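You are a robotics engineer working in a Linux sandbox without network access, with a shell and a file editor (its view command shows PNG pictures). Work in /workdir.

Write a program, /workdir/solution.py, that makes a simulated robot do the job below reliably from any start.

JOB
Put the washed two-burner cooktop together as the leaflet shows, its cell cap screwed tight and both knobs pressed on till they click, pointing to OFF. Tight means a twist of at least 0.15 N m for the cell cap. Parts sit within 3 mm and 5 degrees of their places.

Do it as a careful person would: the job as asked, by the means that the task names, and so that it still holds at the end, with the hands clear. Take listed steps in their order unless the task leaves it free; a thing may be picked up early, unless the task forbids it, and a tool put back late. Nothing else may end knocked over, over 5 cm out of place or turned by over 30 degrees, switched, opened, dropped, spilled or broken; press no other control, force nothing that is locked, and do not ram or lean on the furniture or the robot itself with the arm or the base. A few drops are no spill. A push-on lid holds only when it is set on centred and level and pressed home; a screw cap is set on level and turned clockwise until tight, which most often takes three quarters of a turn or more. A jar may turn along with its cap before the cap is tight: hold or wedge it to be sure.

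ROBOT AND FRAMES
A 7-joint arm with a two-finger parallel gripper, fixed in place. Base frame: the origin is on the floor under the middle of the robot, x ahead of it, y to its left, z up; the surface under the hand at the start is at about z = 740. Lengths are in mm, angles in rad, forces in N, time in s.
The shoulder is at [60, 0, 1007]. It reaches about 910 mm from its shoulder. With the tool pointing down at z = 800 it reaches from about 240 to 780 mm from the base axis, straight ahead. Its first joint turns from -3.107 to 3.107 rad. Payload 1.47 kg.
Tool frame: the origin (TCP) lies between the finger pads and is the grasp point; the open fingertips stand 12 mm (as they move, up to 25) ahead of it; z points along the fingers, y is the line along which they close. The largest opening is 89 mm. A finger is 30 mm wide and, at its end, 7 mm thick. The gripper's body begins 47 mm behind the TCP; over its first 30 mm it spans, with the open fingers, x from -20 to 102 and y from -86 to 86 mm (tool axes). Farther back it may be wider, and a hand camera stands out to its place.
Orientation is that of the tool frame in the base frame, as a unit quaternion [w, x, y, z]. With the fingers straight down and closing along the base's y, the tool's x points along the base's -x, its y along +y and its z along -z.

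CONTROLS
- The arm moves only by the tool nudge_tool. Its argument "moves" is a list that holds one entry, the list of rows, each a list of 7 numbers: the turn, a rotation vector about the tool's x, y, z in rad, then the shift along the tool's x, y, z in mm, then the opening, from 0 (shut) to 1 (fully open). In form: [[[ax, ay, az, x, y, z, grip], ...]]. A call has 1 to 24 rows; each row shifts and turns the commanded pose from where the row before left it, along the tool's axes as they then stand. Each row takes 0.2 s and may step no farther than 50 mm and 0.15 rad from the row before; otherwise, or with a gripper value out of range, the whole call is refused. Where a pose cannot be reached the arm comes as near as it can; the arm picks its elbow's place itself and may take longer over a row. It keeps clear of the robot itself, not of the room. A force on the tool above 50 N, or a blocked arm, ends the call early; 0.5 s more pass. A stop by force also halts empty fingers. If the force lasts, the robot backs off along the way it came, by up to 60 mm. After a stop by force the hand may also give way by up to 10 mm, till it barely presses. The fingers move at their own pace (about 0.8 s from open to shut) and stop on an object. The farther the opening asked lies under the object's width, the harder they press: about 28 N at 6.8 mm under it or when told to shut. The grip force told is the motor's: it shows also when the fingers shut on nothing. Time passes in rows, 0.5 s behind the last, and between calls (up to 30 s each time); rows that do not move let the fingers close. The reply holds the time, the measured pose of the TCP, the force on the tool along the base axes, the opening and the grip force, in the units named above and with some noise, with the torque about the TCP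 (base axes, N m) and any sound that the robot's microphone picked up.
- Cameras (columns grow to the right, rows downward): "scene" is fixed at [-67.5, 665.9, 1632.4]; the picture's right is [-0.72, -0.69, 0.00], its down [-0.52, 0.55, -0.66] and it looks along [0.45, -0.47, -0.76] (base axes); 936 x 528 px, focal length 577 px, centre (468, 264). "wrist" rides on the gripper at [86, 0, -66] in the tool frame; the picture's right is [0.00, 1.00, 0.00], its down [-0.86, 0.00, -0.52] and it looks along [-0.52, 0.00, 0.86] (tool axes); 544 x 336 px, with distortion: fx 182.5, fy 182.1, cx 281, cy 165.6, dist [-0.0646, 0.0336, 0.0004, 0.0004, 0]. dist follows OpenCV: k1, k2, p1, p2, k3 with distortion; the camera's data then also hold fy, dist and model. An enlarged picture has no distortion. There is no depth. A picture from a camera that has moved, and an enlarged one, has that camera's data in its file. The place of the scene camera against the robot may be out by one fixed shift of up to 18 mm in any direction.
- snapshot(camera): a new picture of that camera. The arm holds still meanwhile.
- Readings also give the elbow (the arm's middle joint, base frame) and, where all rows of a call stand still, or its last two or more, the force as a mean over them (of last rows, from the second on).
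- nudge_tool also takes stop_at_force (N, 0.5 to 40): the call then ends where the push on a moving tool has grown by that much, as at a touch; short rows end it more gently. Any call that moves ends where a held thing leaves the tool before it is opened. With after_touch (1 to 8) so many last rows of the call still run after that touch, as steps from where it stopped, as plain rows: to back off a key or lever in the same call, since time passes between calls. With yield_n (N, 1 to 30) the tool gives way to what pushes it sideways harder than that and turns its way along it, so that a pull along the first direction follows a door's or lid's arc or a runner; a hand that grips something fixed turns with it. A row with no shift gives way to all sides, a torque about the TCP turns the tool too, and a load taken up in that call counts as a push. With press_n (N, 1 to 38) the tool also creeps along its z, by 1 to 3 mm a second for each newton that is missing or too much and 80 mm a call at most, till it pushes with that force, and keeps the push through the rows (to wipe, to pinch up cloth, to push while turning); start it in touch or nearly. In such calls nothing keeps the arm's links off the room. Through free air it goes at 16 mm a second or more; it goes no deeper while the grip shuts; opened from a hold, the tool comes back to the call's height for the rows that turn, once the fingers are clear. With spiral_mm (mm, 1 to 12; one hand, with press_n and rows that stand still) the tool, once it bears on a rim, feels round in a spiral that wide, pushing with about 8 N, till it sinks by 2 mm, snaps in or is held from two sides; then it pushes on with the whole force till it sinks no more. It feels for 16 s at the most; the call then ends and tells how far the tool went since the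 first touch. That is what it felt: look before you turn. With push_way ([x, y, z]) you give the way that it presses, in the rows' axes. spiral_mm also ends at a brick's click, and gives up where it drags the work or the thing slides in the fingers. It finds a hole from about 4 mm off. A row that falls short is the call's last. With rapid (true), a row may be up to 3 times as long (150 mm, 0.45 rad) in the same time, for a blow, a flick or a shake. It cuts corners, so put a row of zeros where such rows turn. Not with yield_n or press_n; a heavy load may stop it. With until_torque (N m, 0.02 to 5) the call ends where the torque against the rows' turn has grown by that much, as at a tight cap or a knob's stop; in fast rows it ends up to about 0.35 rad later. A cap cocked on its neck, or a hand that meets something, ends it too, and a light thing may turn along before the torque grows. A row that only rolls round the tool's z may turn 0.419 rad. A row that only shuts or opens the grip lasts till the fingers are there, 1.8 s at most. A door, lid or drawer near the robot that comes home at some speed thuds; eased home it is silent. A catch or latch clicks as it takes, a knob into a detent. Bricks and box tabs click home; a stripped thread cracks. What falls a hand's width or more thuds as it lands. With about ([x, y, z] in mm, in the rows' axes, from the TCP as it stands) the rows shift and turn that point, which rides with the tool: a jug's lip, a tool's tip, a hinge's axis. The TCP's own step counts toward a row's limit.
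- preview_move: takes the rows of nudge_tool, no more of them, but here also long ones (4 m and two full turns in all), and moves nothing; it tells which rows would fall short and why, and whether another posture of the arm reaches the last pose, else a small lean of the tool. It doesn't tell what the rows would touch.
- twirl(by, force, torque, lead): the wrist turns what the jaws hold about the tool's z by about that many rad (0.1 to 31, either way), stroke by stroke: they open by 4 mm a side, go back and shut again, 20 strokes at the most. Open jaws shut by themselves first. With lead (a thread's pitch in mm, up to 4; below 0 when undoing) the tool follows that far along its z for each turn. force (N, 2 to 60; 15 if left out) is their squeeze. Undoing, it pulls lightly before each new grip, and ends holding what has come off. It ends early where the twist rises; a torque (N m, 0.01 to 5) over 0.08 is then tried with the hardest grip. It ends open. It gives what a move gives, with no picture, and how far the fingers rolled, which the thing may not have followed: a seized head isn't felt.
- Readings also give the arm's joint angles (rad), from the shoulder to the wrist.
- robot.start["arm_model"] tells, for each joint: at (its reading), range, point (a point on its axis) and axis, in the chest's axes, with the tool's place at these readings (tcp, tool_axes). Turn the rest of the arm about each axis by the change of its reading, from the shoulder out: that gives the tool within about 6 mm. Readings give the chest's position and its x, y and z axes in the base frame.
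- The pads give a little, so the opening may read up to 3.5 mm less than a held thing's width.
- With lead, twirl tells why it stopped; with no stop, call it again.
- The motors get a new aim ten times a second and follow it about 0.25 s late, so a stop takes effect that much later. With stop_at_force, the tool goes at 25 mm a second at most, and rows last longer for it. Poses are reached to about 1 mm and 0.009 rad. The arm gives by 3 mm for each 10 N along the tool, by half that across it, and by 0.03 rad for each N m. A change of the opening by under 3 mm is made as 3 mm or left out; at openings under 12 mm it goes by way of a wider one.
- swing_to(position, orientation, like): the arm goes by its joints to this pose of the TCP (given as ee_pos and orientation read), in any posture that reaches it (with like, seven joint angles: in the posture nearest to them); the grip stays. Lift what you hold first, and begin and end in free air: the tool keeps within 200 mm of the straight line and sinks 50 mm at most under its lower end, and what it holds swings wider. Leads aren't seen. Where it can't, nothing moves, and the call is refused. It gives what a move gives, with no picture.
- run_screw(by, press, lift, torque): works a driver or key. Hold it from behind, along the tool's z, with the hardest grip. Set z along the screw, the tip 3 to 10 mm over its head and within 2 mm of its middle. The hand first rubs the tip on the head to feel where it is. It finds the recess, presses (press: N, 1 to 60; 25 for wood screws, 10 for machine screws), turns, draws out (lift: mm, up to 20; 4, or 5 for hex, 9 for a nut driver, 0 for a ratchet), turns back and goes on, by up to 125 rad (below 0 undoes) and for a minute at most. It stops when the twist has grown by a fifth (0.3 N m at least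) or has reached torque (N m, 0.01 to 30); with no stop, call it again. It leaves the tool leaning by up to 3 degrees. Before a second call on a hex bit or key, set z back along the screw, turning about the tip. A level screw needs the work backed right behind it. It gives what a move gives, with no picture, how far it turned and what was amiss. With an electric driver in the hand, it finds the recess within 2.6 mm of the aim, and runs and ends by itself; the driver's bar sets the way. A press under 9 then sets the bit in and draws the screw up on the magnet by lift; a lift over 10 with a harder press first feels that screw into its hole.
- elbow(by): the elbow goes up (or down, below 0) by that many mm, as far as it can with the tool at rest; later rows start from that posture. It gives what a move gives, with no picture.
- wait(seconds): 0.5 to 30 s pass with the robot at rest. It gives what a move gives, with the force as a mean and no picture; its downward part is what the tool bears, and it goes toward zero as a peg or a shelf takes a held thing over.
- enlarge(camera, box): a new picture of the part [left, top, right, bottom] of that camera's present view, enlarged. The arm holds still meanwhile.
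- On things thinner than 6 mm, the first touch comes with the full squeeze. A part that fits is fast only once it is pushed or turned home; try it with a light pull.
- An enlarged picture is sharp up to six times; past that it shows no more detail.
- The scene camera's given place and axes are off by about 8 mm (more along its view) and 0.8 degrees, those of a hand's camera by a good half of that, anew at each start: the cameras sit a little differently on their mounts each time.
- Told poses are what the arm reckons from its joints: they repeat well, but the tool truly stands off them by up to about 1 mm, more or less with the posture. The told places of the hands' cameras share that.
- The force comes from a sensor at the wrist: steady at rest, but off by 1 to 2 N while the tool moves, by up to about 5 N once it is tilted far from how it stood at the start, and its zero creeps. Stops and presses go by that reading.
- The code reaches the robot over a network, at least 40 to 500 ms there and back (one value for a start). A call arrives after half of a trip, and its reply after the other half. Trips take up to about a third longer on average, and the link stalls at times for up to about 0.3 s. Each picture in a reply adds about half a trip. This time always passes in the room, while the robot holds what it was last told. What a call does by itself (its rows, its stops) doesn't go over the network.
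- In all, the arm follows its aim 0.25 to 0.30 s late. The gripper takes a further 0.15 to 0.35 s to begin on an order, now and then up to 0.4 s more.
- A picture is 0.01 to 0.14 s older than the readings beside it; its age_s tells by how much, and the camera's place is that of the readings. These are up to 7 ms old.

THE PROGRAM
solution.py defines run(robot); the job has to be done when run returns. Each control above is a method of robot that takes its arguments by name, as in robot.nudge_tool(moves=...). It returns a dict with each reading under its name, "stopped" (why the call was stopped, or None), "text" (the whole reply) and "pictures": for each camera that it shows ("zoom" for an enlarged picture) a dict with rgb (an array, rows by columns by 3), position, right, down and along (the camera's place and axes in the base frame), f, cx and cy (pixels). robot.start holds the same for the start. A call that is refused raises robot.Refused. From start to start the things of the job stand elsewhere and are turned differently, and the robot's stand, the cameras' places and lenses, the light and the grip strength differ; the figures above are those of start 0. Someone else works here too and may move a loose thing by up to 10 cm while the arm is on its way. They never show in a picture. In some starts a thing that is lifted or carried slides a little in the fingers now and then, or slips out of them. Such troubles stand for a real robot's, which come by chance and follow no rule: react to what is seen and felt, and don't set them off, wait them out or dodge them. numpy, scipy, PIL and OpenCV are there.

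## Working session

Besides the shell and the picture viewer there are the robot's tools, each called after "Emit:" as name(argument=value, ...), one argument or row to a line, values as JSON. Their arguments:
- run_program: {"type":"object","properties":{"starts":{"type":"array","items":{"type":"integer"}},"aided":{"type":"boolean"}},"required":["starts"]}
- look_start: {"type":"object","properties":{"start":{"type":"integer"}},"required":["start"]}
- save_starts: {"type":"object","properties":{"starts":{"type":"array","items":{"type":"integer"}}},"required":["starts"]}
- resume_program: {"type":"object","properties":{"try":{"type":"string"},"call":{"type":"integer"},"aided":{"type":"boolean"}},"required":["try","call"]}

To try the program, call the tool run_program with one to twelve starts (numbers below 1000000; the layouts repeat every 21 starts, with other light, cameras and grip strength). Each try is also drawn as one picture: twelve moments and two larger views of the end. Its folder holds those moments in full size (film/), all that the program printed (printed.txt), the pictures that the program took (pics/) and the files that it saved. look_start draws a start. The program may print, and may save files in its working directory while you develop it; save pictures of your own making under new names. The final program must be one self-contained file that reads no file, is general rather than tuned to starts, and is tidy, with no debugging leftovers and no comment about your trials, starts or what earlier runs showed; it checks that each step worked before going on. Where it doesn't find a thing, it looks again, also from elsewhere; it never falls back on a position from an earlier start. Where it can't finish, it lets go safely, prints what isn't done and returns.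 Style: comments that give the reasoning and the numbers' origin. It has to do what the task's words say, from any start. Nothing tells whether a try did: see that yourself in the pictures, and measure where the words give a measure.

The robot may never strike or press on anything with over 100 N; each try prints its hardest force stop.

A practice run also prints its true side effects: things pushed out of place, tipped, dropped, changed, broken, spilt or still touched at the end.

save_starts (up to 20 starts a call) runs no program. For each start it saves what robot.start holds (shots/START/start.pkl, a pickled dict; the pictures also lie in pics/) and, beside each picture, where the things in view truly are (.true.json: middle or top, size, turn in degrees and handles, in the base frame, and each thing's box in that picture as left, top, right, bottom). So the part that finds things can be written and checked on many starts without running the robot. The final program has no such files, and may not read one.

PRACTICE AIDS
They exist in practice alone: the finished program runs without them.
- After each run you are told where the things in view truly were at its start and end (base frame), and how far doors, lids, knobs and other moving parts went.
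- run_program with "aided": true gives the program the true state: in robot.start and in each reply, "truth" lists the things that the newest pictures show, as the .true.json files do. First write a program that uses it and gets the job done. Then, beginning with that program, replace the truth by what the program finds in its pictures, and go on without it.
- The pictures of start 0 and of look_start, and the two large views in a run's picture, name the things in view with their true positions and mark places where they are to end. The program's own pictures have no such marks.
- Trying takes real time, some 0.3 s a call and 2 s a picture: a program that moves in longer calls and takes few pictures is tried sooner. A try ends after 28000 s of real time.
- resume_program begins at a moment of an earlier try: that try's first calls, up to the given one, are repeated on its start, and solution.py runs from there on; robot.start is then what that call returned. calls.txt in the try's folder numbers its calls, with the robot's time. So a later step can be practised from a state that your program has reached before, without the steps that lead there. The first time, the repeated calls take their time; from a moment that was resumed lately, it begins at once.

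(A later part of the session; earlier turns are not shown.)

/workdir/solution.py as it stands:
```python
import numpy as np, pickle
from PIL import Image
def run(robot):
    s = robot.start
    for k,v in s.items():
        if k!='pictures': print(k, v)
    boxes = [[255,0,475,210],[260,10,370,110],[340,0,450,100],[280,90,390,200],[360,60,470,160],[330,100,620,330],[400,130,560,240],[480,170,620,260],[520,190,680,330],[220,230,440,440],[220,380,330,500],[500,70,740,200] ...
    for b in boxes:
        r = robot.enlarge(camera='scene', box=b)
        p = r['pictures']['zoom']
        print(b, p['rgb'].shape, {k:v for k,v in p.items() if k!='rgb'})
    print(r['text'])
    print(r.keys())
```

View /tmp/m0.png

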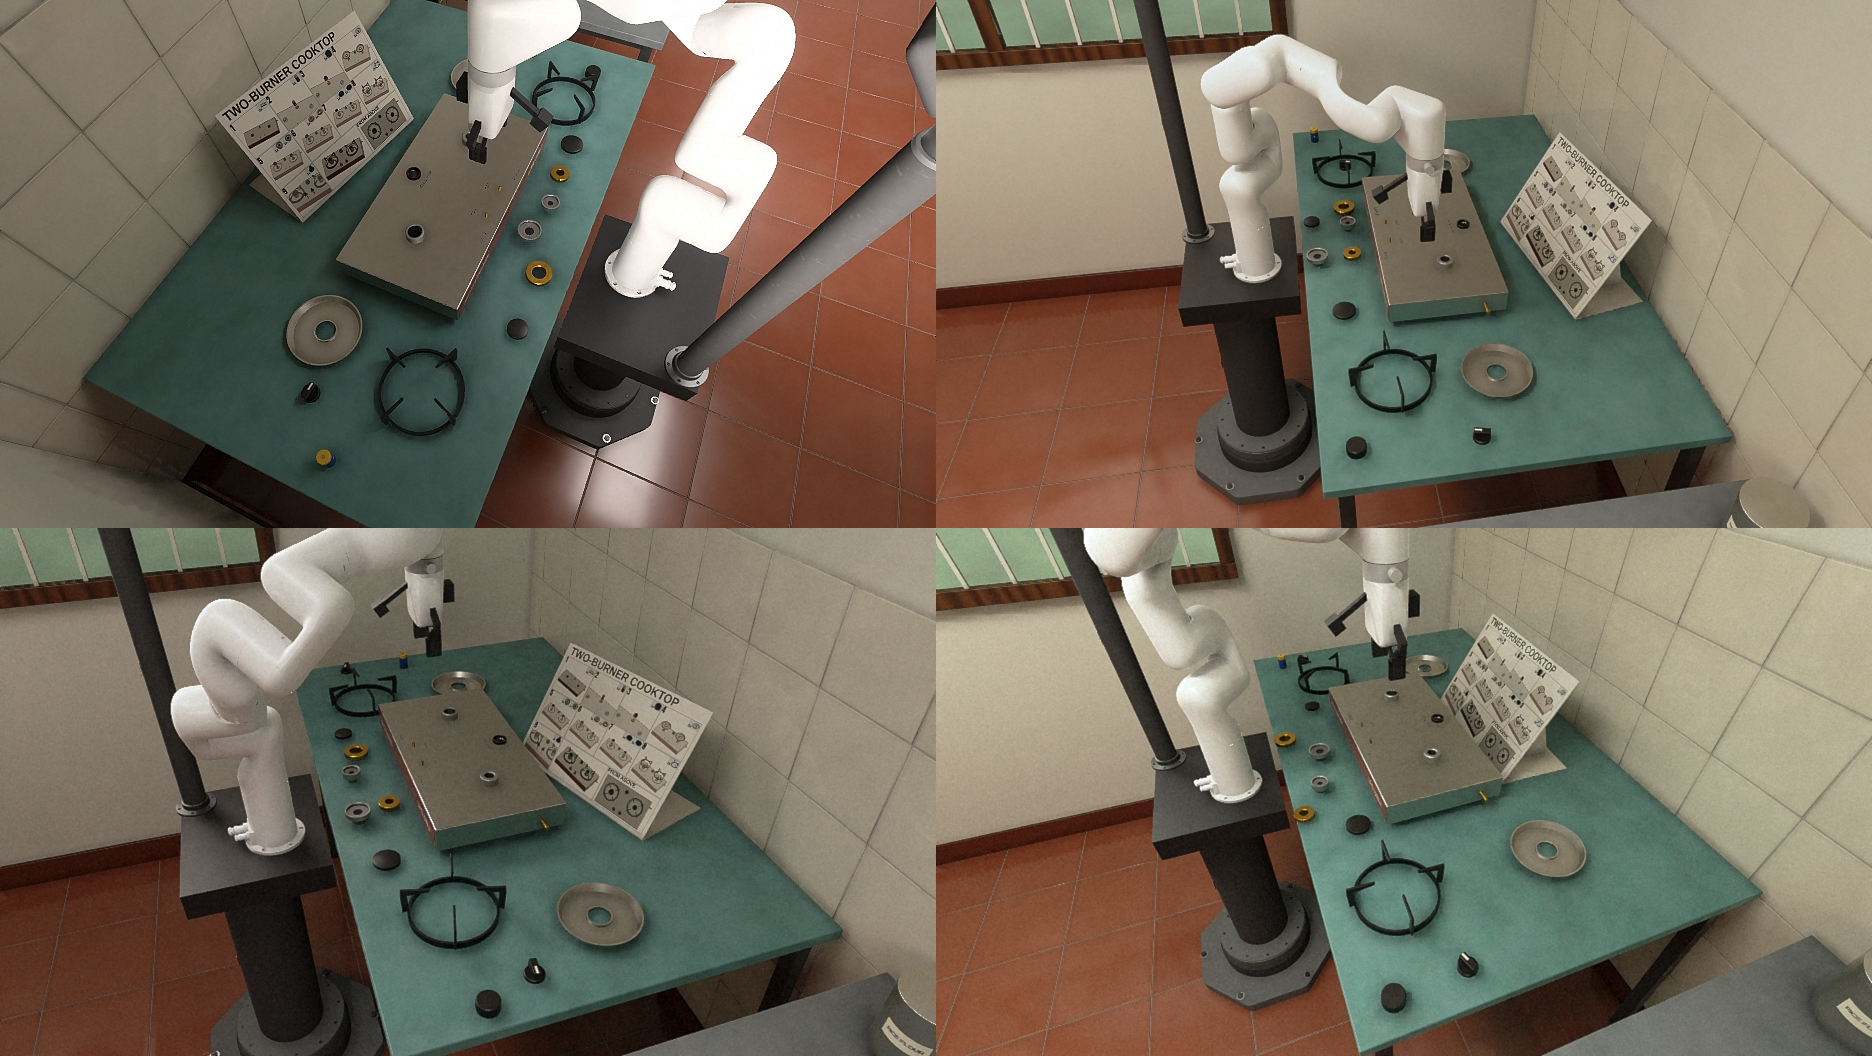

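View /tmp/m1.png

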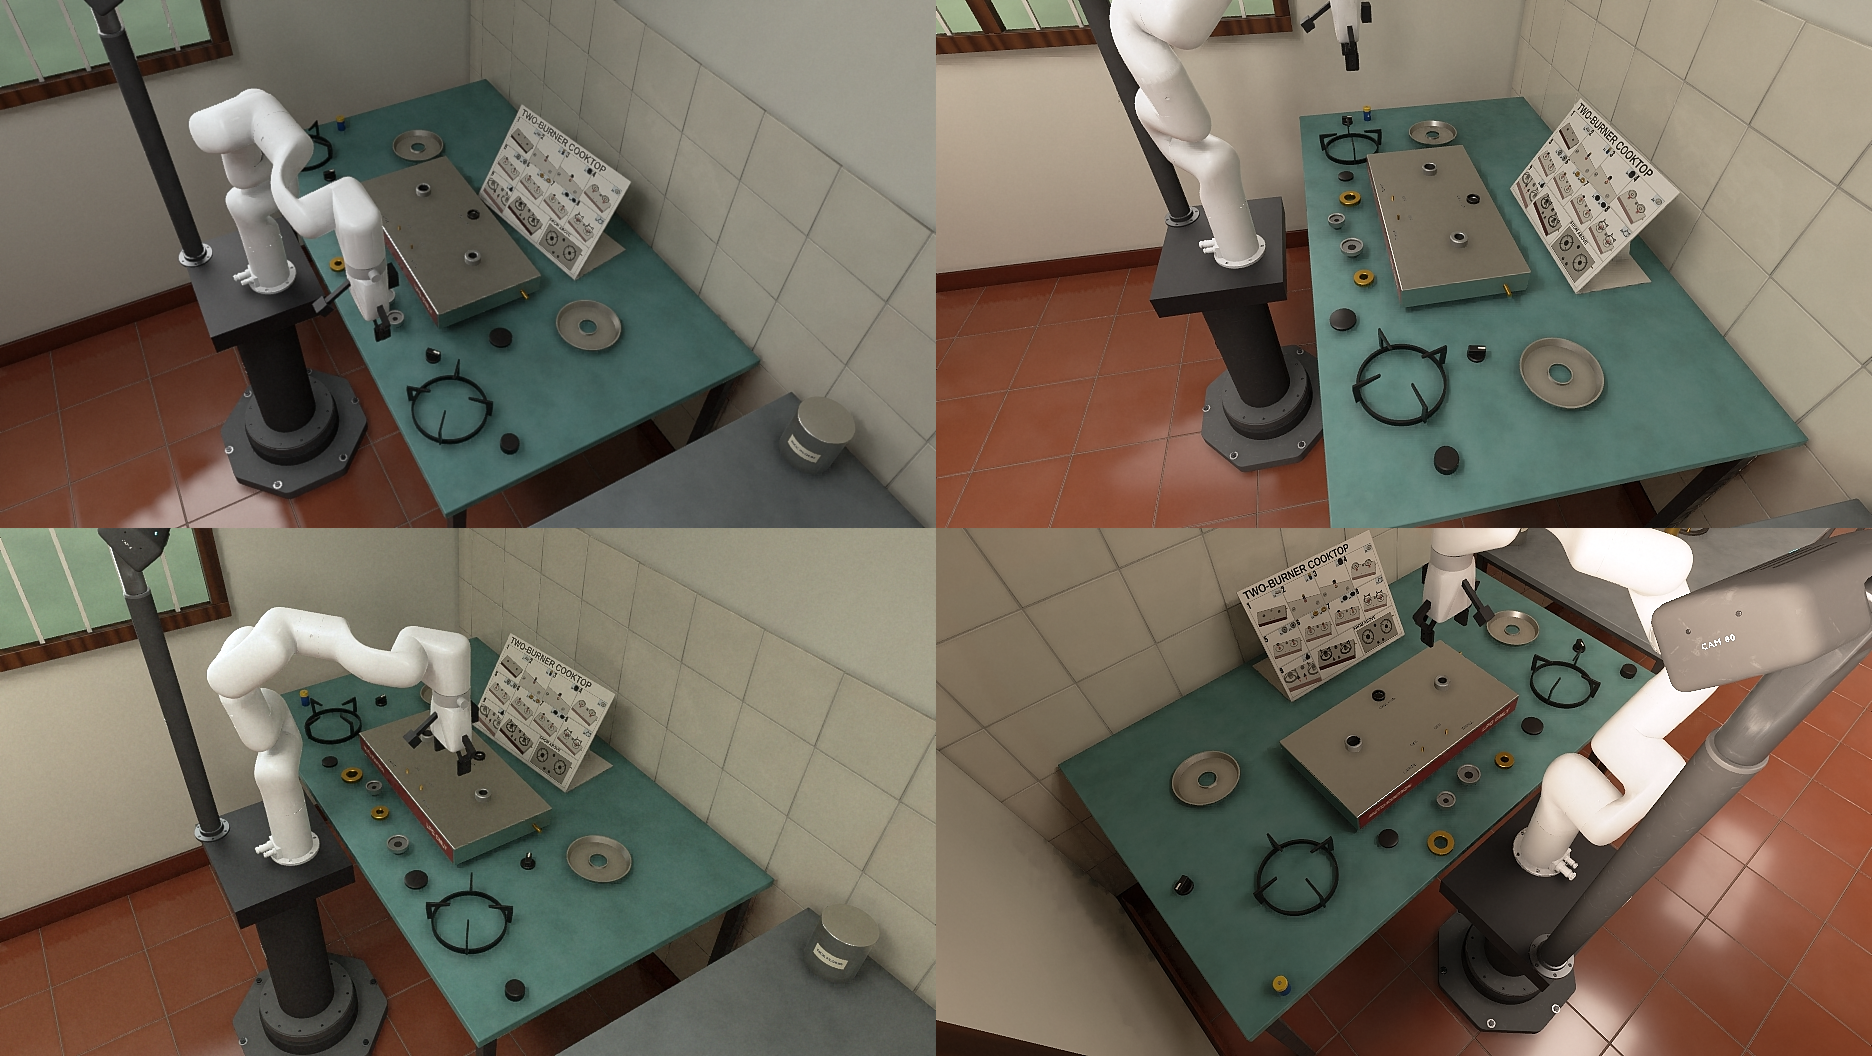

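```bash
cd /workdir; cat > /tmp/a.py <<'EOF'
import json, pickle, numpy as np, glob, collections
from PIL import Image
R=collections.defaultdict(list)
for s in list(range(23))+[42]:
    d=pickle.load(open(f'shots/{s}/start.pkl','rb'))
    t={}
    for c in ('scene','wrist'):
        for th in json.load(open(f'shots/{s}/pics/000_{c}.true.json'))['things']:
            t[(th['name'],tuple(th['centre']))]=th
    ck=[(v['centre'],v['yaw']) for k,v in t.items() if 'cooktop' in k[0] or 'leaf' in k[0]]
    w=d['pictures']['wrist']
    print(s,d['ee_pos'],d['pictures']['scene']['position'],round(d['pictures']['scene']['f']), len(t),ck, w['f'],w['cx'],w['cy'],w['dist'][:2], set(k[0] for k in t)-{'cell cap','control knob','drip ring','igniter cell','large burner cup','large flame cover','large flame ring','pot stand','small burner cup','small flame cover','small flame ring','two-burner cooktop'})
    for k,th in t.items():
        c=th['centre']; R[th['name']].append(c+[np.hypot(c[0]-60,c[1]),th['tilt']])
for k,v in R.items():
    v=np.array(v); print(k,len(v),v.min(0).round(),v.max(0).round())
EOF
python3 /tmp/a.py
```

```text
0 [418.9, -77.1, 1055.3] [ -67.5  665.9 1632.4] 577 15 [([565.0, -15.0, 786.0], -90.0)] 182.5 281.0 165.6 [-0.0646  0.0336] set()
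1 [408.8, 41.9, 1072.4] [ 177.   654.7 1789.3] 517 15 [([515.0, -15.0, 786.0], -90.0)] 182.5 281.0 165.6 [-0.0646  0.0336] set()
2 [446.9, -282.4, 1050.1] [  209.2 -1526.1  1983.2] 725 15 [([515.0, -15.0, 786.0], -90.0)] 182.5 281.0 165.6 [-0.0646  0.0336] set()
3 [431.4, 66.7, 1111.7] [   99.2 -1197.8  1672.7] 678 15 [([515.0, 85.0, 786.0], -90.0)] 182.5 281.0 165.6 [-0.0646  0.0336] set()
4 [404.5, -204.9, 1117.0] [ 164.3 -937.3 1506.6] 451 15 [([515.0, -15.0, 786.0], -90.0)] 182.5 281.0 165.6 [-0.0646  0.0336] set()
5 [173.6, -501.0, 1048.5] [  -92.3 -1412.1  2169.5] 725 14 [] 182.5 281.0 165.6 [-0.0646  0.0336] set()
6 [392.1, 246.0, 1104.7] [ 299.9 -943.3 1560.9] 480 15 [([565.0, -15.0, 786.0], -90.0)] 182.5 281.0 165.6 [-0.0646  0.0336] set()
7 [367.6, -278.3, 1100.5] [ -224.1 -1350.2  2055.2] 725 15 [([515.0, -15.0, 786.0], -90.0)] 182.5 281.0 165.6 [-0.0646  0.0336] set()
8 [453.5, -49.8, 1094.8] [ -95.5  587.2 1751.9] 507 15 [([515.0, -15.0, 786.0], -90.0)] 182.5 281.0 165.6 [-0.0646  0.0336] set()
9 [412.9, -120.0, 1063.2] [ 1.1000e+00 -1.2227e+03  2.2396e+03] 725 15 [([515.0, 85.0, 786.0], -90.0)] 182.5 281.0 165.6 [-0.0646  0.0336] set()
10 [436.4, -44.2, 1036.2] [ 104.   669.3 1829.6] 491 16 [([515.0, -15.0, 786.0], -90.0), ([825.0, -16.0, 873.0], -87.0)] 182.5 281.0 165.6 [-0.0646  0.0336] {'leaflet'}
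11 [454.5, -166.4, 1039.7] [ 274.6 -861.8 2131.6] 551 15 [([515.0, -15.0, 786.0], -90.0)] 182.5 281.0 165.6 [-0.0646  0.0336] set()
12 [395.0, -136.9, 1077.8] [   5.3 -890.2 1978.3] 633 15 [([515.0, -15.0, 786.0], -90.0)] 182.5 281.0 165.6 [-0.0646  0.0336] set()
13 [363.5, -286.4, 1082.7] [ 111.2  618.7 1807.9] 488 15 [([515.0, -15.0, 786.0], -90.0)] 182.5 281.0 165.6 [-0.0646  0.0336] set()
14 [391.4, -324.2, 1078.0] [  75.5  271.6 2000. ] 622 14 [] 182.5 281.0 165.6 [-0.0646  0.0336] set()
15 [491.2, -38.9, 1028.4] [-143.1  665.2 1605.9] 619 15 [([515.0, -15.0, 786.0], -90.0)] 182.5 281.0 165.6 [-0.0646  0.0336] set()
16 [387.8, 229.4, 1107.6] [  10.   760.9 1739.3] 551 15 [([515.0, 85.0, 786.0], -90.0)] 182.5 281.0 165.6 [-0.0646  0.0336] set()
17 [258.2, -275.2, 1122.9] [  95.3  601.2 1751.6] 521 14 [] 182.5 281.0 165.6 [-0.0646  0.0336] set()
18 [400.3, -70.5, 1064.3] [-154.9 -613.6 1653.5] 619 15 [([515.0, -15.0, 786.0], -90.0)] 182.5 281.0 165.6 [-0.0646  0.0336] set()
19 [282.0, -327.7, 1080.0] [  12.8  503.8 1792.5] 541 14 [] 182.5 281.0 165.6 [-0.0646  0.0336] set()
20 [201.6, -392.4, 1049.8] [  88.3  659.7 1789.9] 493 14 [] 182.5 281.0 165.6 [-0.0646  0.0336] set()
21 [454.6, 197.1, 1047.1] [ 101.4 -995.6 1963.5] 576 15 [([565.0, -15.0, 786.0], -90.0)] 182.5 281.0 165.6 [-0.0646  0.0336] set()
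22 [344.9, 156.1, 1082.8] [  85.2 -660.  1734.3] 486 15 [([515.0, -15.0, 786.0], -90.0)] 182.5 281.0 165.6 [-0.0646  0.0336] set()
42 [274.5, -312.0, 1116.8] [  52.8  653.8 1717.4] 522 14 [] 182.5 281.0 165.6 [-0.0646  0.0336] set()
drip ring 48 [ 560. -559.  748.  646.    0.] [772. 529. 748. 837.   0.]
large burner cup 24 [ 205. -221.  756.  145.    0.] [366.  79. 756. 320.   0.]
large flame ring 24 [ 207. -113.  748.  202.    0.] [354. 262. 748. 345.   0.]
large flame cover 24 [ 224. -460.  747.  206.    0.] [ 498. -124.  747.  635.    0.]
pot stand 48 [ 294. -584.  773.  433.    0.] [419. 588. 773. 647.   0.]
small burner cup 24 [ 207. -300.  756.  149.    0.] [374. 270. 756. 389.   0.]
small flame ring 24 [ 200. -265.  748.  176.    0.] [352.  25. 748. 344.   0.]
small flame cover 24 [210. -40. 747. 152.   0.] [510. 425. 747. 567.   0.]
igniter cell 24 [209. 213. 765. 349.   0.] [522. 716. 765. 850.   0.]
control knob 48 [ 265. -709.  753.  426.    0.] [707. 743. 753. 807.   0.]
cell cap 24 [ 251. -725.  751.  626.    0.] [ 464. -536.  751.  790.    0.]
two-burner cooktop 18 [515. -15. 786. 455.   0.] [565.  85. 786. 505.   0.]
leaflet 1 [825. -16. 873. 765.   0.] [825. -16. 873. 765.   0.]
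```

```bash
mkdir -p /workdir/dev; cd /workdir/dev; cat > base0.py <<'EOF'
import numpy as np, pickle, time
from scipy.spatial.transform import Rotation as Rot
np.set_printoptions(precision=3, suppress=True, linewidth=160)
def q2R(q): return Rot.from_quat([q[1],q[2],q[3],q[0]]).as_matrix()
def R2q(R):
    q=Rot.from_matrix(R).as_quat(); return [float(q[3]),float(q[0]),float(q[1]),float(q[2])]
def rv(v): return Rot.from_rotvec(v).as_matrix()
def down(yaw, tilt=0, az=0):
    "tool x along heading yaw; z leaned by tilt toward heading az"
    x=np.array([np.cos(yaw),np.sin(yaw),0]); z=np.array([0,0,-1.]); R=np.c_[x,np.cross(z,x),z]
    return rv(tilt*np.array([np.sin(az),-np.cos(az),0]))@R
class A:
    def __init__(s,robot):
        s.r=robot; s.g=1.0; s.take(robot.start)
    def take(s,r):
        s.last=r; s.p=np.array(r['ee_pos'],float); s.R=q2R(r['orientation']); s.q=np.array(r['joint angles']); return r
    def rows(s,p,R,step=45,rstep=0.14):
        w=Rot.from_matrix(s.R.T@R).as_rotvec(); d=np.array(p)-s.p
        n=int(max(1,np.ceil(np.linalg.norm(d)/step),np.ceil(np.linalg.norm(w)/rstep)))
        out=[]
        for i in range(n):
            Ri=s.R@rv(w*i/n); out.append([*map(float,w/n),*map(float,Ri.T@d/n),s.g])
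        return out
    def go(s,p,R=None,**k):
        R=s.R if R is None else R
        rows=s.rows(p,R,k.pop('step',45))
        for i in range(0,len(rows),24):
            t=time.time(); r=s.take(s.r.nudge_tool(moves=[rows[i:i+24]],**k))
        print('go',np.array(p),'err',s.p-p,np.degrees(Rot.from_matrix(R.T@s.R).magnitude()).round(2),'q',s.q,'t',r['time_s'],r['stopped'],list(r.get('pictures',{})))
        return r
    def swing(s,p,R,like=None):
        k={} if like is None else dict(like=[float(x) for x in like])
        r=s.take(s.r.swing_to(position=[float(x) for x in p],orientation=R2q(R),**k))
        print('swing',np.array(p),'err',s.p-p,np.degrees(Rot.from_matrix(R.T@s.R).magnitude()).round(2),'q',s.q,'t',r['time_s'],r['stopped'])
        return r
    def grip(s,g):
        s.g=g; r=s.take(s.r.nudge_tool(moves=[[[0,0,0,0,0,0,g]]])); print('grip',g,r['gripper_width'],r['grasp_force']); return r
    def zoom(s,P,half):
        C=s.p+s.R@[86,0,-66]; d=s.R.T@(np.array(P)-C)
        x=d[1]; y=d@[-0.8555,0,-0.5178]; z=d@[-0.5178,0,0.8555]
        u=281+182.5*x/z; v=165.6+182.5*y/z; h=182.5*half/z
        box=[int(max(0,u-h*1.6)),int(max(0,v-h)),int(min(544,u+h*1.6)),int(min(336,v+h))]
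        r=s.r.enlarge(camera='wrist',box=box); p=r['pictures']['zoom']; print('zoom',box,p['rgb'].shape,p['f'],p['cx'],p['cy'],p['along']); return r
EOF
cat > e1.py <<'EOF'
def run(robot):
    a=A(robot)
    r=a.go([520,-15,1000],down(np.pi))
    print(r['text']); print(r.keys())
    r=a.go([620,-15,1000],down(np.pi,0.35,0))
    robot.snapshot(camera='wrist')
    for dy in (130,0,-130):
        for dz,dx in ((930,850),(810,790)):
            a.zoom([dx+30,-15+dy,dz],75)
    r=a.go([565,-15,900],down(np.pi))
    robot.snapshot(camera='wrist')
    a.zoom([660,-15,820],40)
    a.zoom([470,-15,820],60)
    r=a.go([470,-15,880],down(np.pi))
    robot.snapshot(camera='wrist')
    a.zoom([470,25,820],15)
    a.zoom([470,-55,820],15)
    r=a.go([590,135,880],down(np.pi))
    robot.snapshot(camera='wrist')
    a.zoom([590,135,820],30)
    rows=a.rows(np.array([205,0,770.]),down(np.pi),400,3)
    r=robot.preview_move(moves=[rows]); print(r)
    rows=a.rows(np.array([733,-421,770.]),down(np.pi),400,3)
    r=robot.preview_move(moves=[rows]); print(r)
EOF
cat base0.py e1.py > ../solution.py
```

```text
(no output)
```

Emit:
run_program(
  starts=[0],
  aided=true,
)

```text
start 0: the program ran to its end; ended at 12 s after 22 calls; force stops 0; side effects: none; picture: runs/004_start0/film.png
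truly, at the start (base frame, mm): drip ring middle [729.0, 406.0, 748.0], turned -65.0 degrees; large burner cup middle [366.0, -81.0, 756.0], turned -90.0 degrees; large flame ring middle [313.0, 101.0, 748.0], turned 168.0 degrees; large flame cover middle [317.0, -269.0, 747.0], turned 58.0 degrees; pot stand middle [418.0, 418.0, 773.0], turned -59.0 degrees; drip ring middle [733.0, -421.0, 748.0], turned -4.0 degrees; small burner cup middle [297.0, -8.0, 756.0], turned -62.0 degrees; small flame ring middle [336.0, -155.0, 748.0], turned 164.0 degrees; small flame cover middle [352.0, 215.0, 747.0], turned 142.0 degrees; pot stand middle [380.0, -466.0, 773.0], turned 25.0 degrees; igniter cell middle [375.0, 610.0, 765.0], turned 107.0 degrees; control knob middle [515.0, 593.0, 753.0], turned 59.0 degrees; control knob middle [556.0, -434.0, 753.0], turned 34.0 degrees; cell cap middle [332.0, -645.0, 751.0], turned 59.0 degrees; two-burner cooktop middle [565.0, -15.0, 786.0], turned -90.0 degrees
truly, at the end (base frame, mm): drip ring middle [729.0, 406.0, 748.0], turned -65.0 degrees; large burner cup middle [366.0, -81.0, 756.0], turned -90.0 degrees; large flame ring middle [313.0, 101.0, 748.0], turned 168.0 degrees; pot stand middle [418.0, 418.0, 773.0], turned -59.0 degrees; drip ring middle [733.0, -421.0, 748.0], turned -4.0 degrees; small burner cup middle [297.0, -8.0, 756.0], turned -62.0 degrees; small flame ring middle [336.0, -155.0, 748.0], turned 164.0 degrees; small flame cover middle [352.0, 215.0, 747.0], turned 142.0 degrees; pot stand middle [380.0, -466.0, 773.0], turned 25.0 degrees; igniter cell middle [375.0, 610.0, 765.0], turned 107.0 degrees; control knob middle [515.0, 593.0, 753.0], turned 59.0 degrees; control knob middle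 [556.0, -434.0, 753.0], turned 34.0 degrees; cell cap middle [332.0, -645.0, 751.0], turned 59.0 degrees; two-burner cooktop middle [565.0, -15.0, 786.0], turned -90.0 degrees; leaflet middle [917.0, -4.0, 873.0], turned -89.0 degrees
ose from here)', 'would fall short': 'row 2 (row 2: joint 1 at its end (1 is at the shoulder); short by 145.0 mm and 0.0 rad; no clear posture reaches the last pose from here)', 'truth': [{'name': 'drip ring', 'centre': [729.0, 406.0, 748.0], 'size': [160.0, 160.0, 16.0], 'yaw': -65.0, 'tilt': 0, 'foot_top_z': [740.0, 756.0]}, {'name': 'large burner cup', 'centre': [366.0, -81.0, 756.0], 'size': [56.0, 56.0, 32.0], 'yaw': -90.0, 'tilt': 0, 'foot_top_z': [740.0, 772.0]}, {'name': 'large flame ring', 'centre': [313.0, 101.0, 748.0], 'size': [60.0, 60.0, 17.0], 'yaw': 168.0, 'tilt': 0, 'foot_top_z': [740.0, 757.0]}, {'name': 'large flame cover', 'centre': [317.0, -269.0, 747.0], 'size': [58.0, 58.0, 15.0], 'yaw': 58.0, 'tilt': 0, 'foot_top_z': [740.0, 755.0]}, {'name': 'pot stand', 'centre': [418.0, 418.0, 773.0], 'size': [174.0, 174.0, 66.0], 'yaw': -59.0, 'tilt': 0, 'foot_top_z': [740.0, 806.0]}, {'name': 'drip ring', 'centre': [733.0, -421.0, 748.0], 'size': [160.0, 160.0, 16.0], 'yaw': -4.0, 'tilt': 0, 'foot_top_z': [740.0, 756.0]}, {'name': 'small burner cup', 'centre': [297.0, -8.0, 756.0], 'size': [44.0, 44.0, 32.0], 'yaw': -62.0, 'tilt': 0, 'foot_top_z': [740.0, 772.0]}, {'name': 'small flame ring', 'centre': [336.0, -155.0, 748.0], 'size': [48.0, 48.0, 17.0], 'yaw': 164.0, 'tilt': 0, 'foot_top_z': [740.0, 757.0]}, {'name': 'small flame cover', 'centre': [352.0, 215.0, 747.0], 'size': [46.0, 46.0, 15.0], 'yaw': 142.0, 'tilt': 0, 'foot_top_z': [740.0, 755.0]}, {'name': 'pot stand', 'centre': [380.0, -466.0, 773.0], 'size': [174.0, 174.0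, 66.0], 'yaw': 25.0, 'tilt': 0, 'foot_top_z': [740.0, 806.0]}, {'name': 'igniter cell', 'centre': [375.0, 610.0, 765.0], 'size': [26.0, 26.0, 50.0], 'yaw': 107.0, 'tilt': 0, 'foot_top_z': [740.0, 790.0]}, {'name': 'control knob', 'centre': [515.0, 593.0, 753.0], 'size': [38.0, 38.0, 25.0], 'yaw': 59.0, 'tilt': 0, 'foot_top_z': [740.0, 765.0]}, {'name': 'control knob', 'centre': [556.0, -434.0, 753.0], 'size': [38.0, 38.0, 25.0], 'yaw': 34.0, 'tilt': 0, 'foot_top_z': [740.0, 765.0]}, {'name': 'cell cap', 'centre': [332.0, -645.0, 751.0], 'size': [42.0, 42.0, 22.0], 'yaw': 59.0, 'tilt': 0, 'foot_top_z': [740.0, 762.0]}, {'name': 'two-burner cooktop', 'centre': [565.0, -15.0, 786.0], 'size': [580.0, 290.0, 93.0], 'yaw': -90.0, 'tilt': 0, 'foot_top_z': [740.0, 833.0]}, {'name': 'leaflet', 'centre': [917.0, -4.0, 873.0], 'size': [420.0, 193.0, 265.0], 'yaw': -89.0, 'tilt': 0, 'foot_top_z': [740.0, 1005.0]}], 'pictures': {}}
```

```bash
cd /workdir; cat runs/002_start0/printed.txt | cut -c1-900; ls runs/002_start0/pics/*.png; cat runs/002_start0/calls.txt | cut -c1-200
```

```text
cat: runs/002_start0/printed.txt: No such file or directory
ls: cannot access 'runs/002_start0/pics/*.png': No such file or directory
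cat: runs/002_start0/calls.txt: No such file or directory
```

```bash
cd /workdir; D=runs/004_start0; cat $D/printed.txt | cut -c1-500; ls $D/pics/*.png | xargs -n1 basename | tr '\n' ' '; cat $D/calls.txt | cut -c1-150
```

```text
go [ 520  -15 1000] err [ 0.7 -0.4 -0.2] 0.16 q [-0.927 -0.077  0.869  2.002  0.063  1.19   3.058] t 1.8 None []
time_s: 1.8
ee_pos: [520.7, -15.4, 999.8]
orientation: [0.0, -0.001, 1.0, -0.001]
force: [-0.3, -0.5, -0.3]
wrist_torque: [0.07, -0.05, 0.01]
gripper_width: 88.8
grasp_force: 0.0
joint angles: [-0.927, -0.077, 0.869, 2.002, 0.063, 1.19, 3.058]
elbow: [98.9, 15.1, 1301.9]
joints allow a turn about the tool's z of: [0.0, -6.109]
chest position: [0.0, -0.0, 1007.0]
chest axes: [[1.0, 0.0, 0.0], [0.0, 1.0, 0.0], [0.0, 0.0, 1.0]]
dict_keys(['stopped', 'text', 'time_s', 'ee_pos', 'orientation', 'force', 'wrist_torque', 'gripper_width', 'grasp_force', 'joint angles', 'elbow', "joints allow a turn about the tool's z of", 'chest position', 'chest axes', 'truth', 'pictures'])
go [ 620  -15 1000] err [-1.   0.6 -0.1] 0.27 q [-1.874 -0.18   1.789  2.007  0.283  0.764  2.918] t 3.1 None []
zoom [285, 204, 411, 283] (333, 544, 3) 735.1 -6.1 -155.6 [ 0.779  0.001 -0.626]
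zoom [285, 138, 401, 210] (333, 544, 3) 822.5 -14.0 127.6 [ 0.78   0.001 -0.626]
zoom [217, 204, 343, 283] (333, 544, 3) 739.6 276.2 -156.6 [ 0.78   0.001 -0.626]
zoom [222, 138, 338, 210] (333, 544, 3) 833.8 276.8 127.7 [ 0.78   0.001 -0.626]
zoom [149, 204, 275, 283] (333, 544, 3) 734.0 558.1 -155.4 [ 0.78   0.001 -0.626]
zoom [159, 138, 275, 210] (333, 544, 3) 821.0 567.2 127.3 [ 0.78   0.001 -0.626]
go [565 -15 900] err [ 0.2 -0.7 -0.7] 0.28 q [-2.143 -0.403  2.011  1.993  0.435  1.012  2.803] t 6.1 None []
zoom [228, 198, 335, 265] (333, 544, 3) 879.2 269.8 -157.1 [ 0.518 -0.002 -0.855]
zoom [134, 0, 428, 130] (333, 544, 3) 327.1 272.2 352.0 [ 0.519 -0.002 -0.855]
go [470 -15 880] err [ 0.2 -0.6  0. ] 0.34 q [-1.433 -0.367  1.358  2.375  0.459  0.899  2.756] t 8.1 None []
zoom [301, 157, 358, 193] (333, 544, 3) 1664.7 -174.7 80.0 [ 0.517 -0.005 -0.856]
zoom [205, 157, 262, 193] (333, 544, 3) 1659.0 708.4 79.7 [ 0.517 -0.005 -0.856]
go [590 135 880] err [-0.2  0.5  0.2] 0.6 q [-1.96  -0.665  2.007  1.812  0.677  1.119  2.941] t 11.2 None []
zoom [222, 140, 337, 211] (333, 544, 3) 845.4 279.2 119.6 [ 0.513  0.007 -0.858]
{'stopped': None, 'text': "would fall short: row 2 (row 2: the arm would meet the robot's body; short by 127.0 mm and 0.0 rad; no clear posture reaches the last pose from here; it does with the tool turned by [0.0, 0.524, 0.0] rad about the base axes)", 'would fall short': "row 2 (row 2: the arm would meet the robot's body; short by 127.0 mm and 0.0 rad; no clear posture reaches the last pose from here; it does with the tool turned by [0.0, 0.524, 0.0] rad about the base axes)", 'truth': [{'name
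{'stopped': None, 'text': 'would fall short: row 2 (row 2: joint 1 at its end (1 is at the shoulder); short by 145.0 mm and 0.0 rad; no clear posture reaches the last pose from here)', 'would fall short': 'row 2 (row 2: joint 1 at its end (1 is at the shoulder); short by 145.0 mm and 0.0 rad; no clear posture reaches the last pose from here)', 'truth': [{'name': 'drip ring', 'centre': [729.0, 406.0, 748.0], 'size': [160.0, 160.0, 16.0], 'yaw': -65.0, 'tilt': 0, 'foot_top_z': [740.0, 756.0]}, {'n
000_scene.png 000_wrist.png 003_wrist.png 004_zoom.png 005_zoom.png 006_zoom.png 007_zoom.png 008_zoom.png 009_zoom.png 012_wrist.png 013_zoom.png 014_zoom.png 016_wrist.png 017_zoom.png 018_zoom.png 021_wrist.png 022_zoom.png 1 1.8 s nudge_tool
2 3.1 s nudge_tool
3 3.2 s snapshot
4 3.5 s enlarge
5 3.7 s enlarge
6 3.9 s enlarge
7 4.1 s enlarge
8 4.4 s enlarge
9 4.6 s enlarge
10 6.1 s nudge_tool
11 6.2 s snapshot
12 6.5 s enlarge
13 6.7 s enlarge
14 8.1 s nudge_tool
15 8.2 s snapshot
16 8.4 s enlarge
17 8.6 s enlarge
18 11.2 s nudge_tool
19 11.4 s snapshot
20 11.6 s enlarge
21 11.8 s preview_move
22 12.0 s preview_move
```

```bash
cd /workdir; cat > dev/mont.py <<'EOF'
import sys, glob
from PIL import Image, ImageDraw
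# mont.py run cols idx...
d=glob.glob('/workdir/runs/'+sys.argv[1]+'*')[0]; cols=int(sys.argv[2]); 
fs=[]
for a in sys.argv[3:]:
    if '-' in a:
        lo,hi=map(int,a.split('-'))
        fs+=[f for f in sorted(glob.glob(d+'/pics/*.png'),key=lambda f:int(f.split('/')[-1].split('_')[0])) if lo<=int(f.split('/')[-1].split('_')[0])<=hi]
    else: fs+=sorted(glob.glob(d+'/pics/%03d_*.png'%int(a)))
W,H=544,336
M=Image.new('RGB',(W*cols,H*((len(fs)+cols-1)//cols)))
for i,f in enumerate(fs):
    im=Image.open(f).convert('RGB'); im.thumbnail((W,H)); ImageDraw.Draw(im).text((2,2),f.split('/')[-1],fill=(255,255,0)); M.paste(im,((i%cols)*W,(i//cols)*H))
M.save('/tmp/m.png'); print(M.size)
EOF
python3 dev/mont.py 004 3 4-9; cp /tmp/m.png /tmp/m1.png;  python3 dev/mont.py 004 3 12-14 17-22
```

```text
(1632, 672)
(1632, 1008)
```

View /tmp/m1.png

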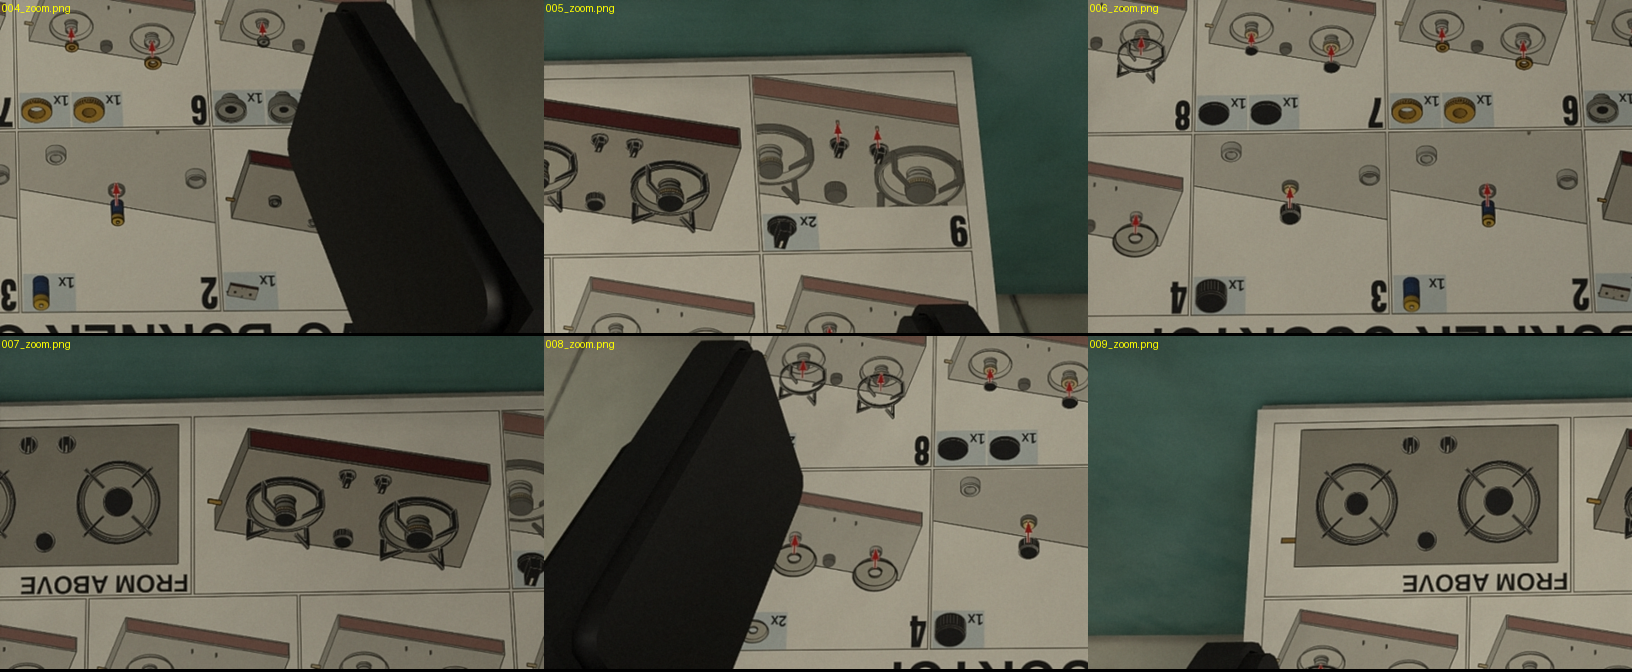

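View /tmp/m.png

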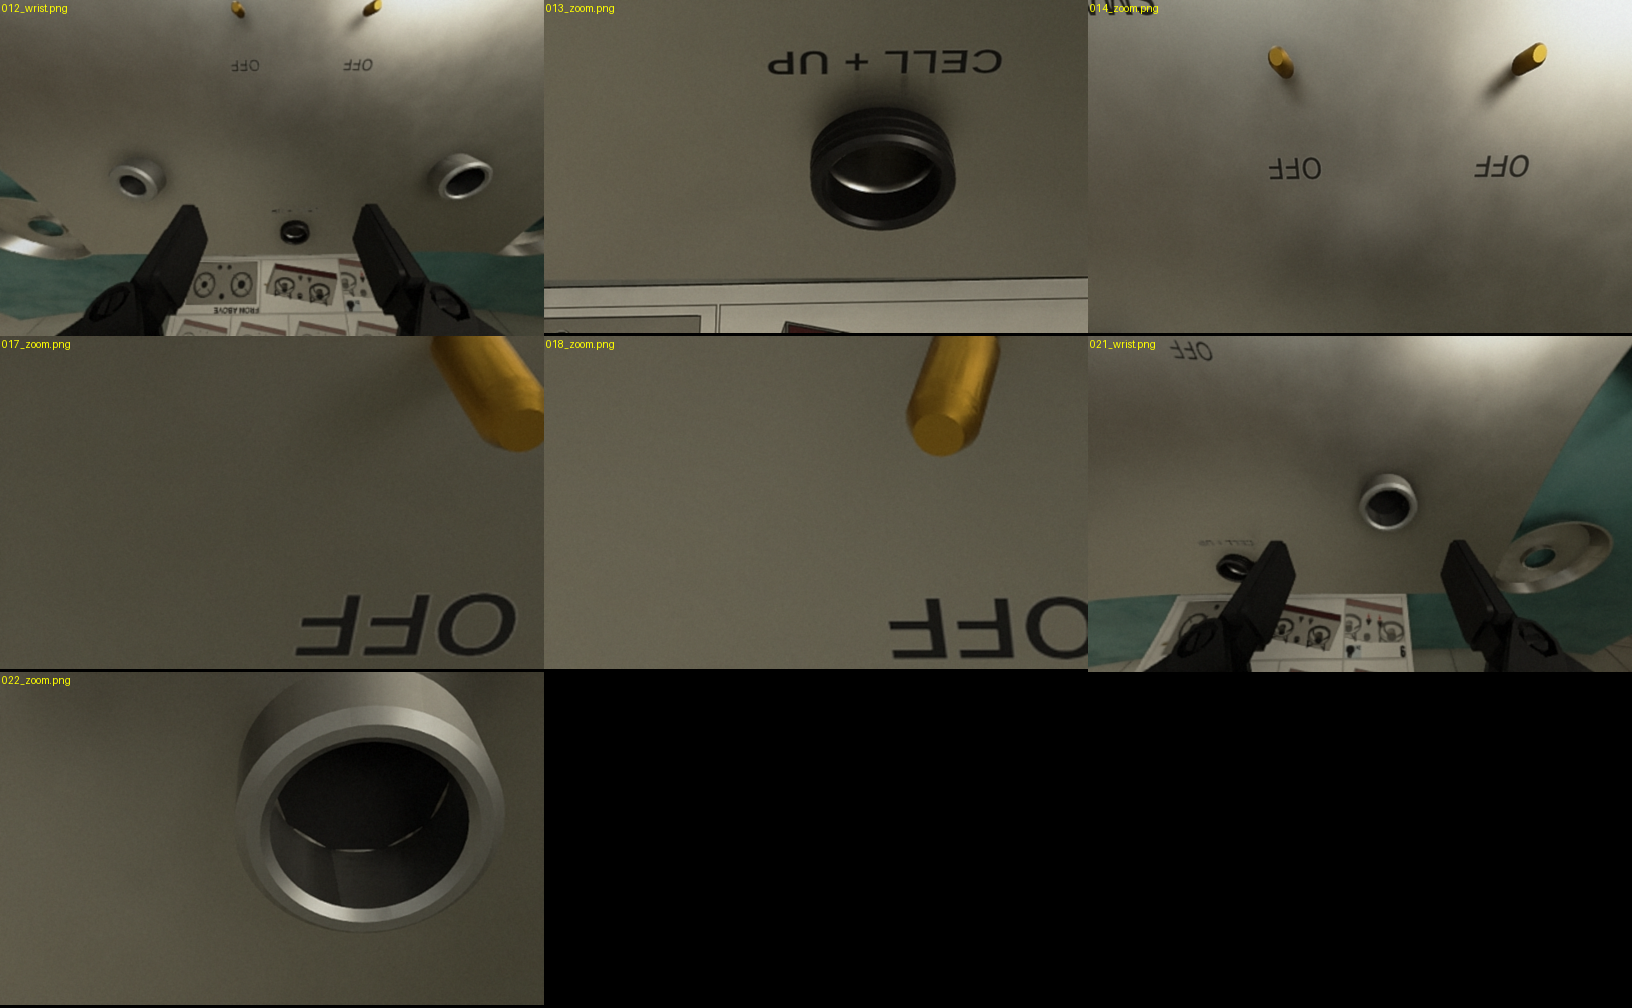

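```bash
cd /workdir/dev; cat >> base0.py <<'EOF'
def ik(model,p,R,seed,w=None):
    from scipy.optimize import least_squares
    at=np.array(model['at']); P=np.array(model['point'])+[0,0,1007]; Ax=np.array(model['axis']); Ax/=np.linalg.norm(Ax,axis=1)[:,None]
    def fk(q):
        Rr=np.eye(3); t=np.zeros(3)
        for i in range(7):
            Ri=rv(Ax[i]*(q[i]-at[i])); t=t+Rr@(P[i]-Ri@P[i]); Rr=Rr@Ri
        return Rr@(np.array(model['tcp'])+[0,0,1007])+t, Rr@np.array(model['tool_axes']).T
    def res(q):
        a,b=fk(q); return np.r_[a-p,200*Rot.from_matrix(R.T@b).as_rotvec(),q[2]*5]
    return least_squares(res,seed).x
def nice(a,p,R):
    az=np.arctan2(p[1],p[0]-60); yaw=np.arctan2(R[1,0],R[0,0])
    q=ik(a.r.start['arm_model'],np.array(p,float),R,np.array([az,0.2,0,1.3,0,1.1,(az-yaw+np.pi)%(2*np.pi)-np.pi]))
    print('ik',q)
    return a.swing(np.array(p,float),R,q)
def aim(a,P,half):
    r=a.last
    C=a.p+a.R@[86,0,-66]; d=a.R.T@(np.array(P)-C)
    x=d[1]; y=d@[-0.8555,0,-0.5178]; z=d@[-0.5178,0,0.8555]
    u=281+182.5*x/z; v=165.6+182.5*y/z; h=182.5*half/z
    box=[int(max(0,u-h*1.6)),int(max(0,v-h)),int(min(544,u+h*1.6)),int(min(336,v+h))]
    return a.r.enlarge(camera='wrist',box=box)
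EOF
cat > e2.py <<'EOF'
def run(robot):
    a=A(robot)
    T=robot.start['truth']
    nice(a,[450,0,1000],down(0))
    log=[]
    seen=set()
    for th in T:
        n=th['name']
        if n in seen or 'cooktop' in n: continue
        if n=='control knob' and th['centre'][1]>0: continue
        seen.add(n)
        c=np.array(th['centre']); az=np.arctan2(c[1],c[0]-60); u=np.array([np.cos(az),np.sin(az),0]); r=np.hypot(c[0]-60,c[1])
        half=max(th['size'])*0.62+8
        if r<500:
            # camera outward, looking back at the thing
            yaw=az
            p=c+u*(0); p[2]=900
            nice(a,p+[0,0,40],down(yaw))
            p[2]=835 if th['size'][0]<100 else 880
            a.go(p,down(yaw)); aim(a,c,half)
            if r<400:
                p=c+u*110; p[2]=850
                a.go(p+[0,0,20],down(yaw)); a.go(p,down(yaw)); aim(a,c,half)
            else:
                p=c-u*86; p[2]=900
                a.go(p,down(yaw)); aim(a,c,half)
        else:
            yaw=az+2.6
            d=np.array([np.cos(yaw),np.sin(yaw),0])
            p=c+d*max(40,(r-640)/0.85); p[2]=940
            nice(a,p,down(yaw)); p[2]=850
            a.go(p,down(yaw)); aim(a,c,half)
            p=c+d*200; p[2]=845
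            a.go(p,down(yaw)); aim(a,c,half)
        a.go(a.p*[1,1,0]+[0,0,950])
EOF
cat base0.py e2.py > ../solution.py
```

```text
(no output)
```

Emit:
run_program(
  starts=[0],
  aided=true,
)

```text
start 0: the program ran to its end; ended at 94 s after 73 calls; force stops 0; side effects: none; picture: runs/005_start0/film.png
truly, at the start (base frame, mm): drip ring middle [729.0, 406.0, 748.0], turned -65.0 degrees; large burner cup middle [366.0, -81.0, 756.0], turned -90.0 degrees; large flame ring middle [313.0, 101.0, 748.0], turned 168.0 degrees; large flame cover middle [317.0, -269.0, 747.0], turned 58.0 degrees; pot stand middle [418.0, 418.0, 773.0], turned -59.0 degrees; drip ring middle [733.0, -421.0, 748.0], turned -4.0 degrees; small burner cup middle [297.0, -8.0, 756.0], turned -62.0 degrees; small flame ring middle [336.0, -155.0, 748.0], turned 164.0 degrees; small flame cover middle [352.0, 215.0, 747.0], turned 142.0 degrees; pot stand middle [380.0, -466.0, 773.0], turned 25.0 degrees; igniter cell middle [375.0, 610.0, 765.0], turned 107.0 degrees; control knob middle [515.0, 593.0, 753.0], turned 59.0 degrees; control knob middle [556.0, -434.0, 753.0], turned 34.0 degrees; cell cap middle [332.0, -645.0, 751.0], turned 59.0 degrees; two-burner cooktop middle [565.0, -15.0, 786.0], turned -90.0 degrees
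truly, at the end (base frame, mm): drip ring middle [729.0, 406.0, 748.0], turned -65.0 degrees; large burner cup middle [366.0, -81.0, 756.0], turned -90.0 degrees; large flame ring middle [313.0, 101.0, 748.0], turned 168.0 degrees; large flame cover middle [317.0, -269.0, 747.0], turned 58.0 degrees; pot stand middle [418.0, 418.0, 773.0], turned -59.0 degrees; drip ring middle [733.0, -421.0, 748.0], turned -4.0 degrees; small burner cup middle [297.0, -8.0, 756.0], turned -62.0 degrees; small flame ring middle [336.0, -155.0, 748.0], turned 164.0 degrees; small flame cover middle [352.0, 215.0, 747.0], turned 142.0 degrees; pot stand middle [380.0, -466.0, 773.0], turned 25.0 degrees; igniter cell middle [375.0, 610.0, 765.0], turned 107.0 degrees; control knob middle [515.0, 593.0, 753.0], turned 59.0 degrees; control knob middle [556.0, -434.0, 753.0], turned 34.0 degrees; cell cap middle [332.0, -645.0, 751.0], turned 59.0 degrees
033  2.372 -0.002  0.733  0.005] t 58.0 None []
go [ 432.4 -208.3  950. ] err [-0.6 -0.6  0.3] 0.39 q [-0.469 -0.129 -0.04   2.234 -0.007  1.028  0.005] t 59.6 None []
ik [ 0.635 -0.331  0.     2.456 -0.     1.016  0.   ]
swing [352. 215. 940.] err [-0.8  0.   0.1] 0.29 q [ 0.634 -0.33   0.003  2.454  0.     1.019  0.003] t 61.9 None
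go [352. 215. 835.] err [0.9 0.3 0. ] 0.28 q [ 0.623 -0.126  0.01   2.606  0.005  0.66  -0.01 ] t 63.4 None []
go [440.579 280.221 870.   ] err [0.921 0.379 1.   ] 0.28 q [0.616 0.136 0.017 2.171 0.    0.834 0.003] t 64.9 None []
go [440.579 280.221 850.   ] err [-0.779  0.079 -0.5  ] 0.48 q [ 0.618  0.168  0.019  2.201 -0.014  0.77   0.009] t 65.8 None []
go [439.8 280.3 950. ] err [-0.6 -1.1  0.5] 0.16 q [ 0.609  0.017  0.03   2.072 -0.007  1.047  0.002] t 67.3 None []
ik [ 1.138  0.626  0.     1.244 -0.     1.272 -2.556]
swing [328.403 581.269 940.   ] err [-0.003  0.131 -0.1  ] 0.24 q [ 1.096  0.628  0.066  1.239 -0.044  1.276 -2.532] t 71.1 None
go [328.403 581.269 850.   ] err [0.397 0.431 0.8  ] 0.46 q [ 1.103  0.691  0.049  1.396 -0.035  1.047 -2.534] t 73.0 None []
go [204.76  505.032 845.   ] err [ 0.14  -0.632 -0.2  ] 0.42 q [ 1.175  0.333  0.124  1.983 -0.047  0.829 -2.375] t 75.6 None []
go [204.9 504.4 950. ] err [-0.1 -0.1  0.3] 0.11 q [ 1.145  0.199  0.155  1.847 -0.03   1.101 -2.386] t 77.1 None []
ik [-0.686  0.561  0.     1.347 -0.     1.233 -2.567]
swing [ 543.783 -395.911  940.   ] err [0.517 0.311 0.4  ] 0.25 q [-0.681  0.564 -0.005  1.342  0.     1.237 -2.571] t 80.9 None
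go [ 543.783 -395.911  850.   ] err [-0.683 -0.089 -0.2  ] 0.33 q [-0.684  0.637 -0.002  1.491 -0.002  1.012 -2.562] t 82.4 None []
go [ 494.917 -243.556  845.   ] err [-0.017 -0.144  1.1  ] 0.23 q [-0.56   0.253  0.051  2.093 -0.017  0.798 -2.382] t 84.2 None []
go [ 494.9 -243.7  950. ] err [ 0.1 -0.1 -1. ] 0.11 q [-0.56   0.115  0.051  1.955 -0.007  1.075 -2.391] t 86.6 None []
ik [-1.115  0.627  0.     1.242 -0.     1.272 -2.543]
swing [ 342.027 -575.12   940.   ] err [-1.227 -0.58  -1.   ] 0.18 q [-1.122  0.627  0.009  1.244 -0.007  1.269 -2.545] t 88.4 None
go [ 342.027 -575.12   850.   ] err [0.873 0.12  1.6  ] 0.13 q [-1.121  0.696  0.01   1.384 -0.009  1.061 -2.538] t 90.3 None []
go [ 360.407 -447.028  845.   ] err [ 1.193  0.928 -0.6  ] 0.32 q [-1.012  0.368  0.04   1.932 -0.019  0.838 -2.388] t 92.0 None []
go [ 361.6 -446.1  950. ] err [ 0.  -0.8 -0.3] 0.0 q [-1.011  0.241  0.037  1.791 -0.01   1.107 -2.395] t 94.3 None []
```

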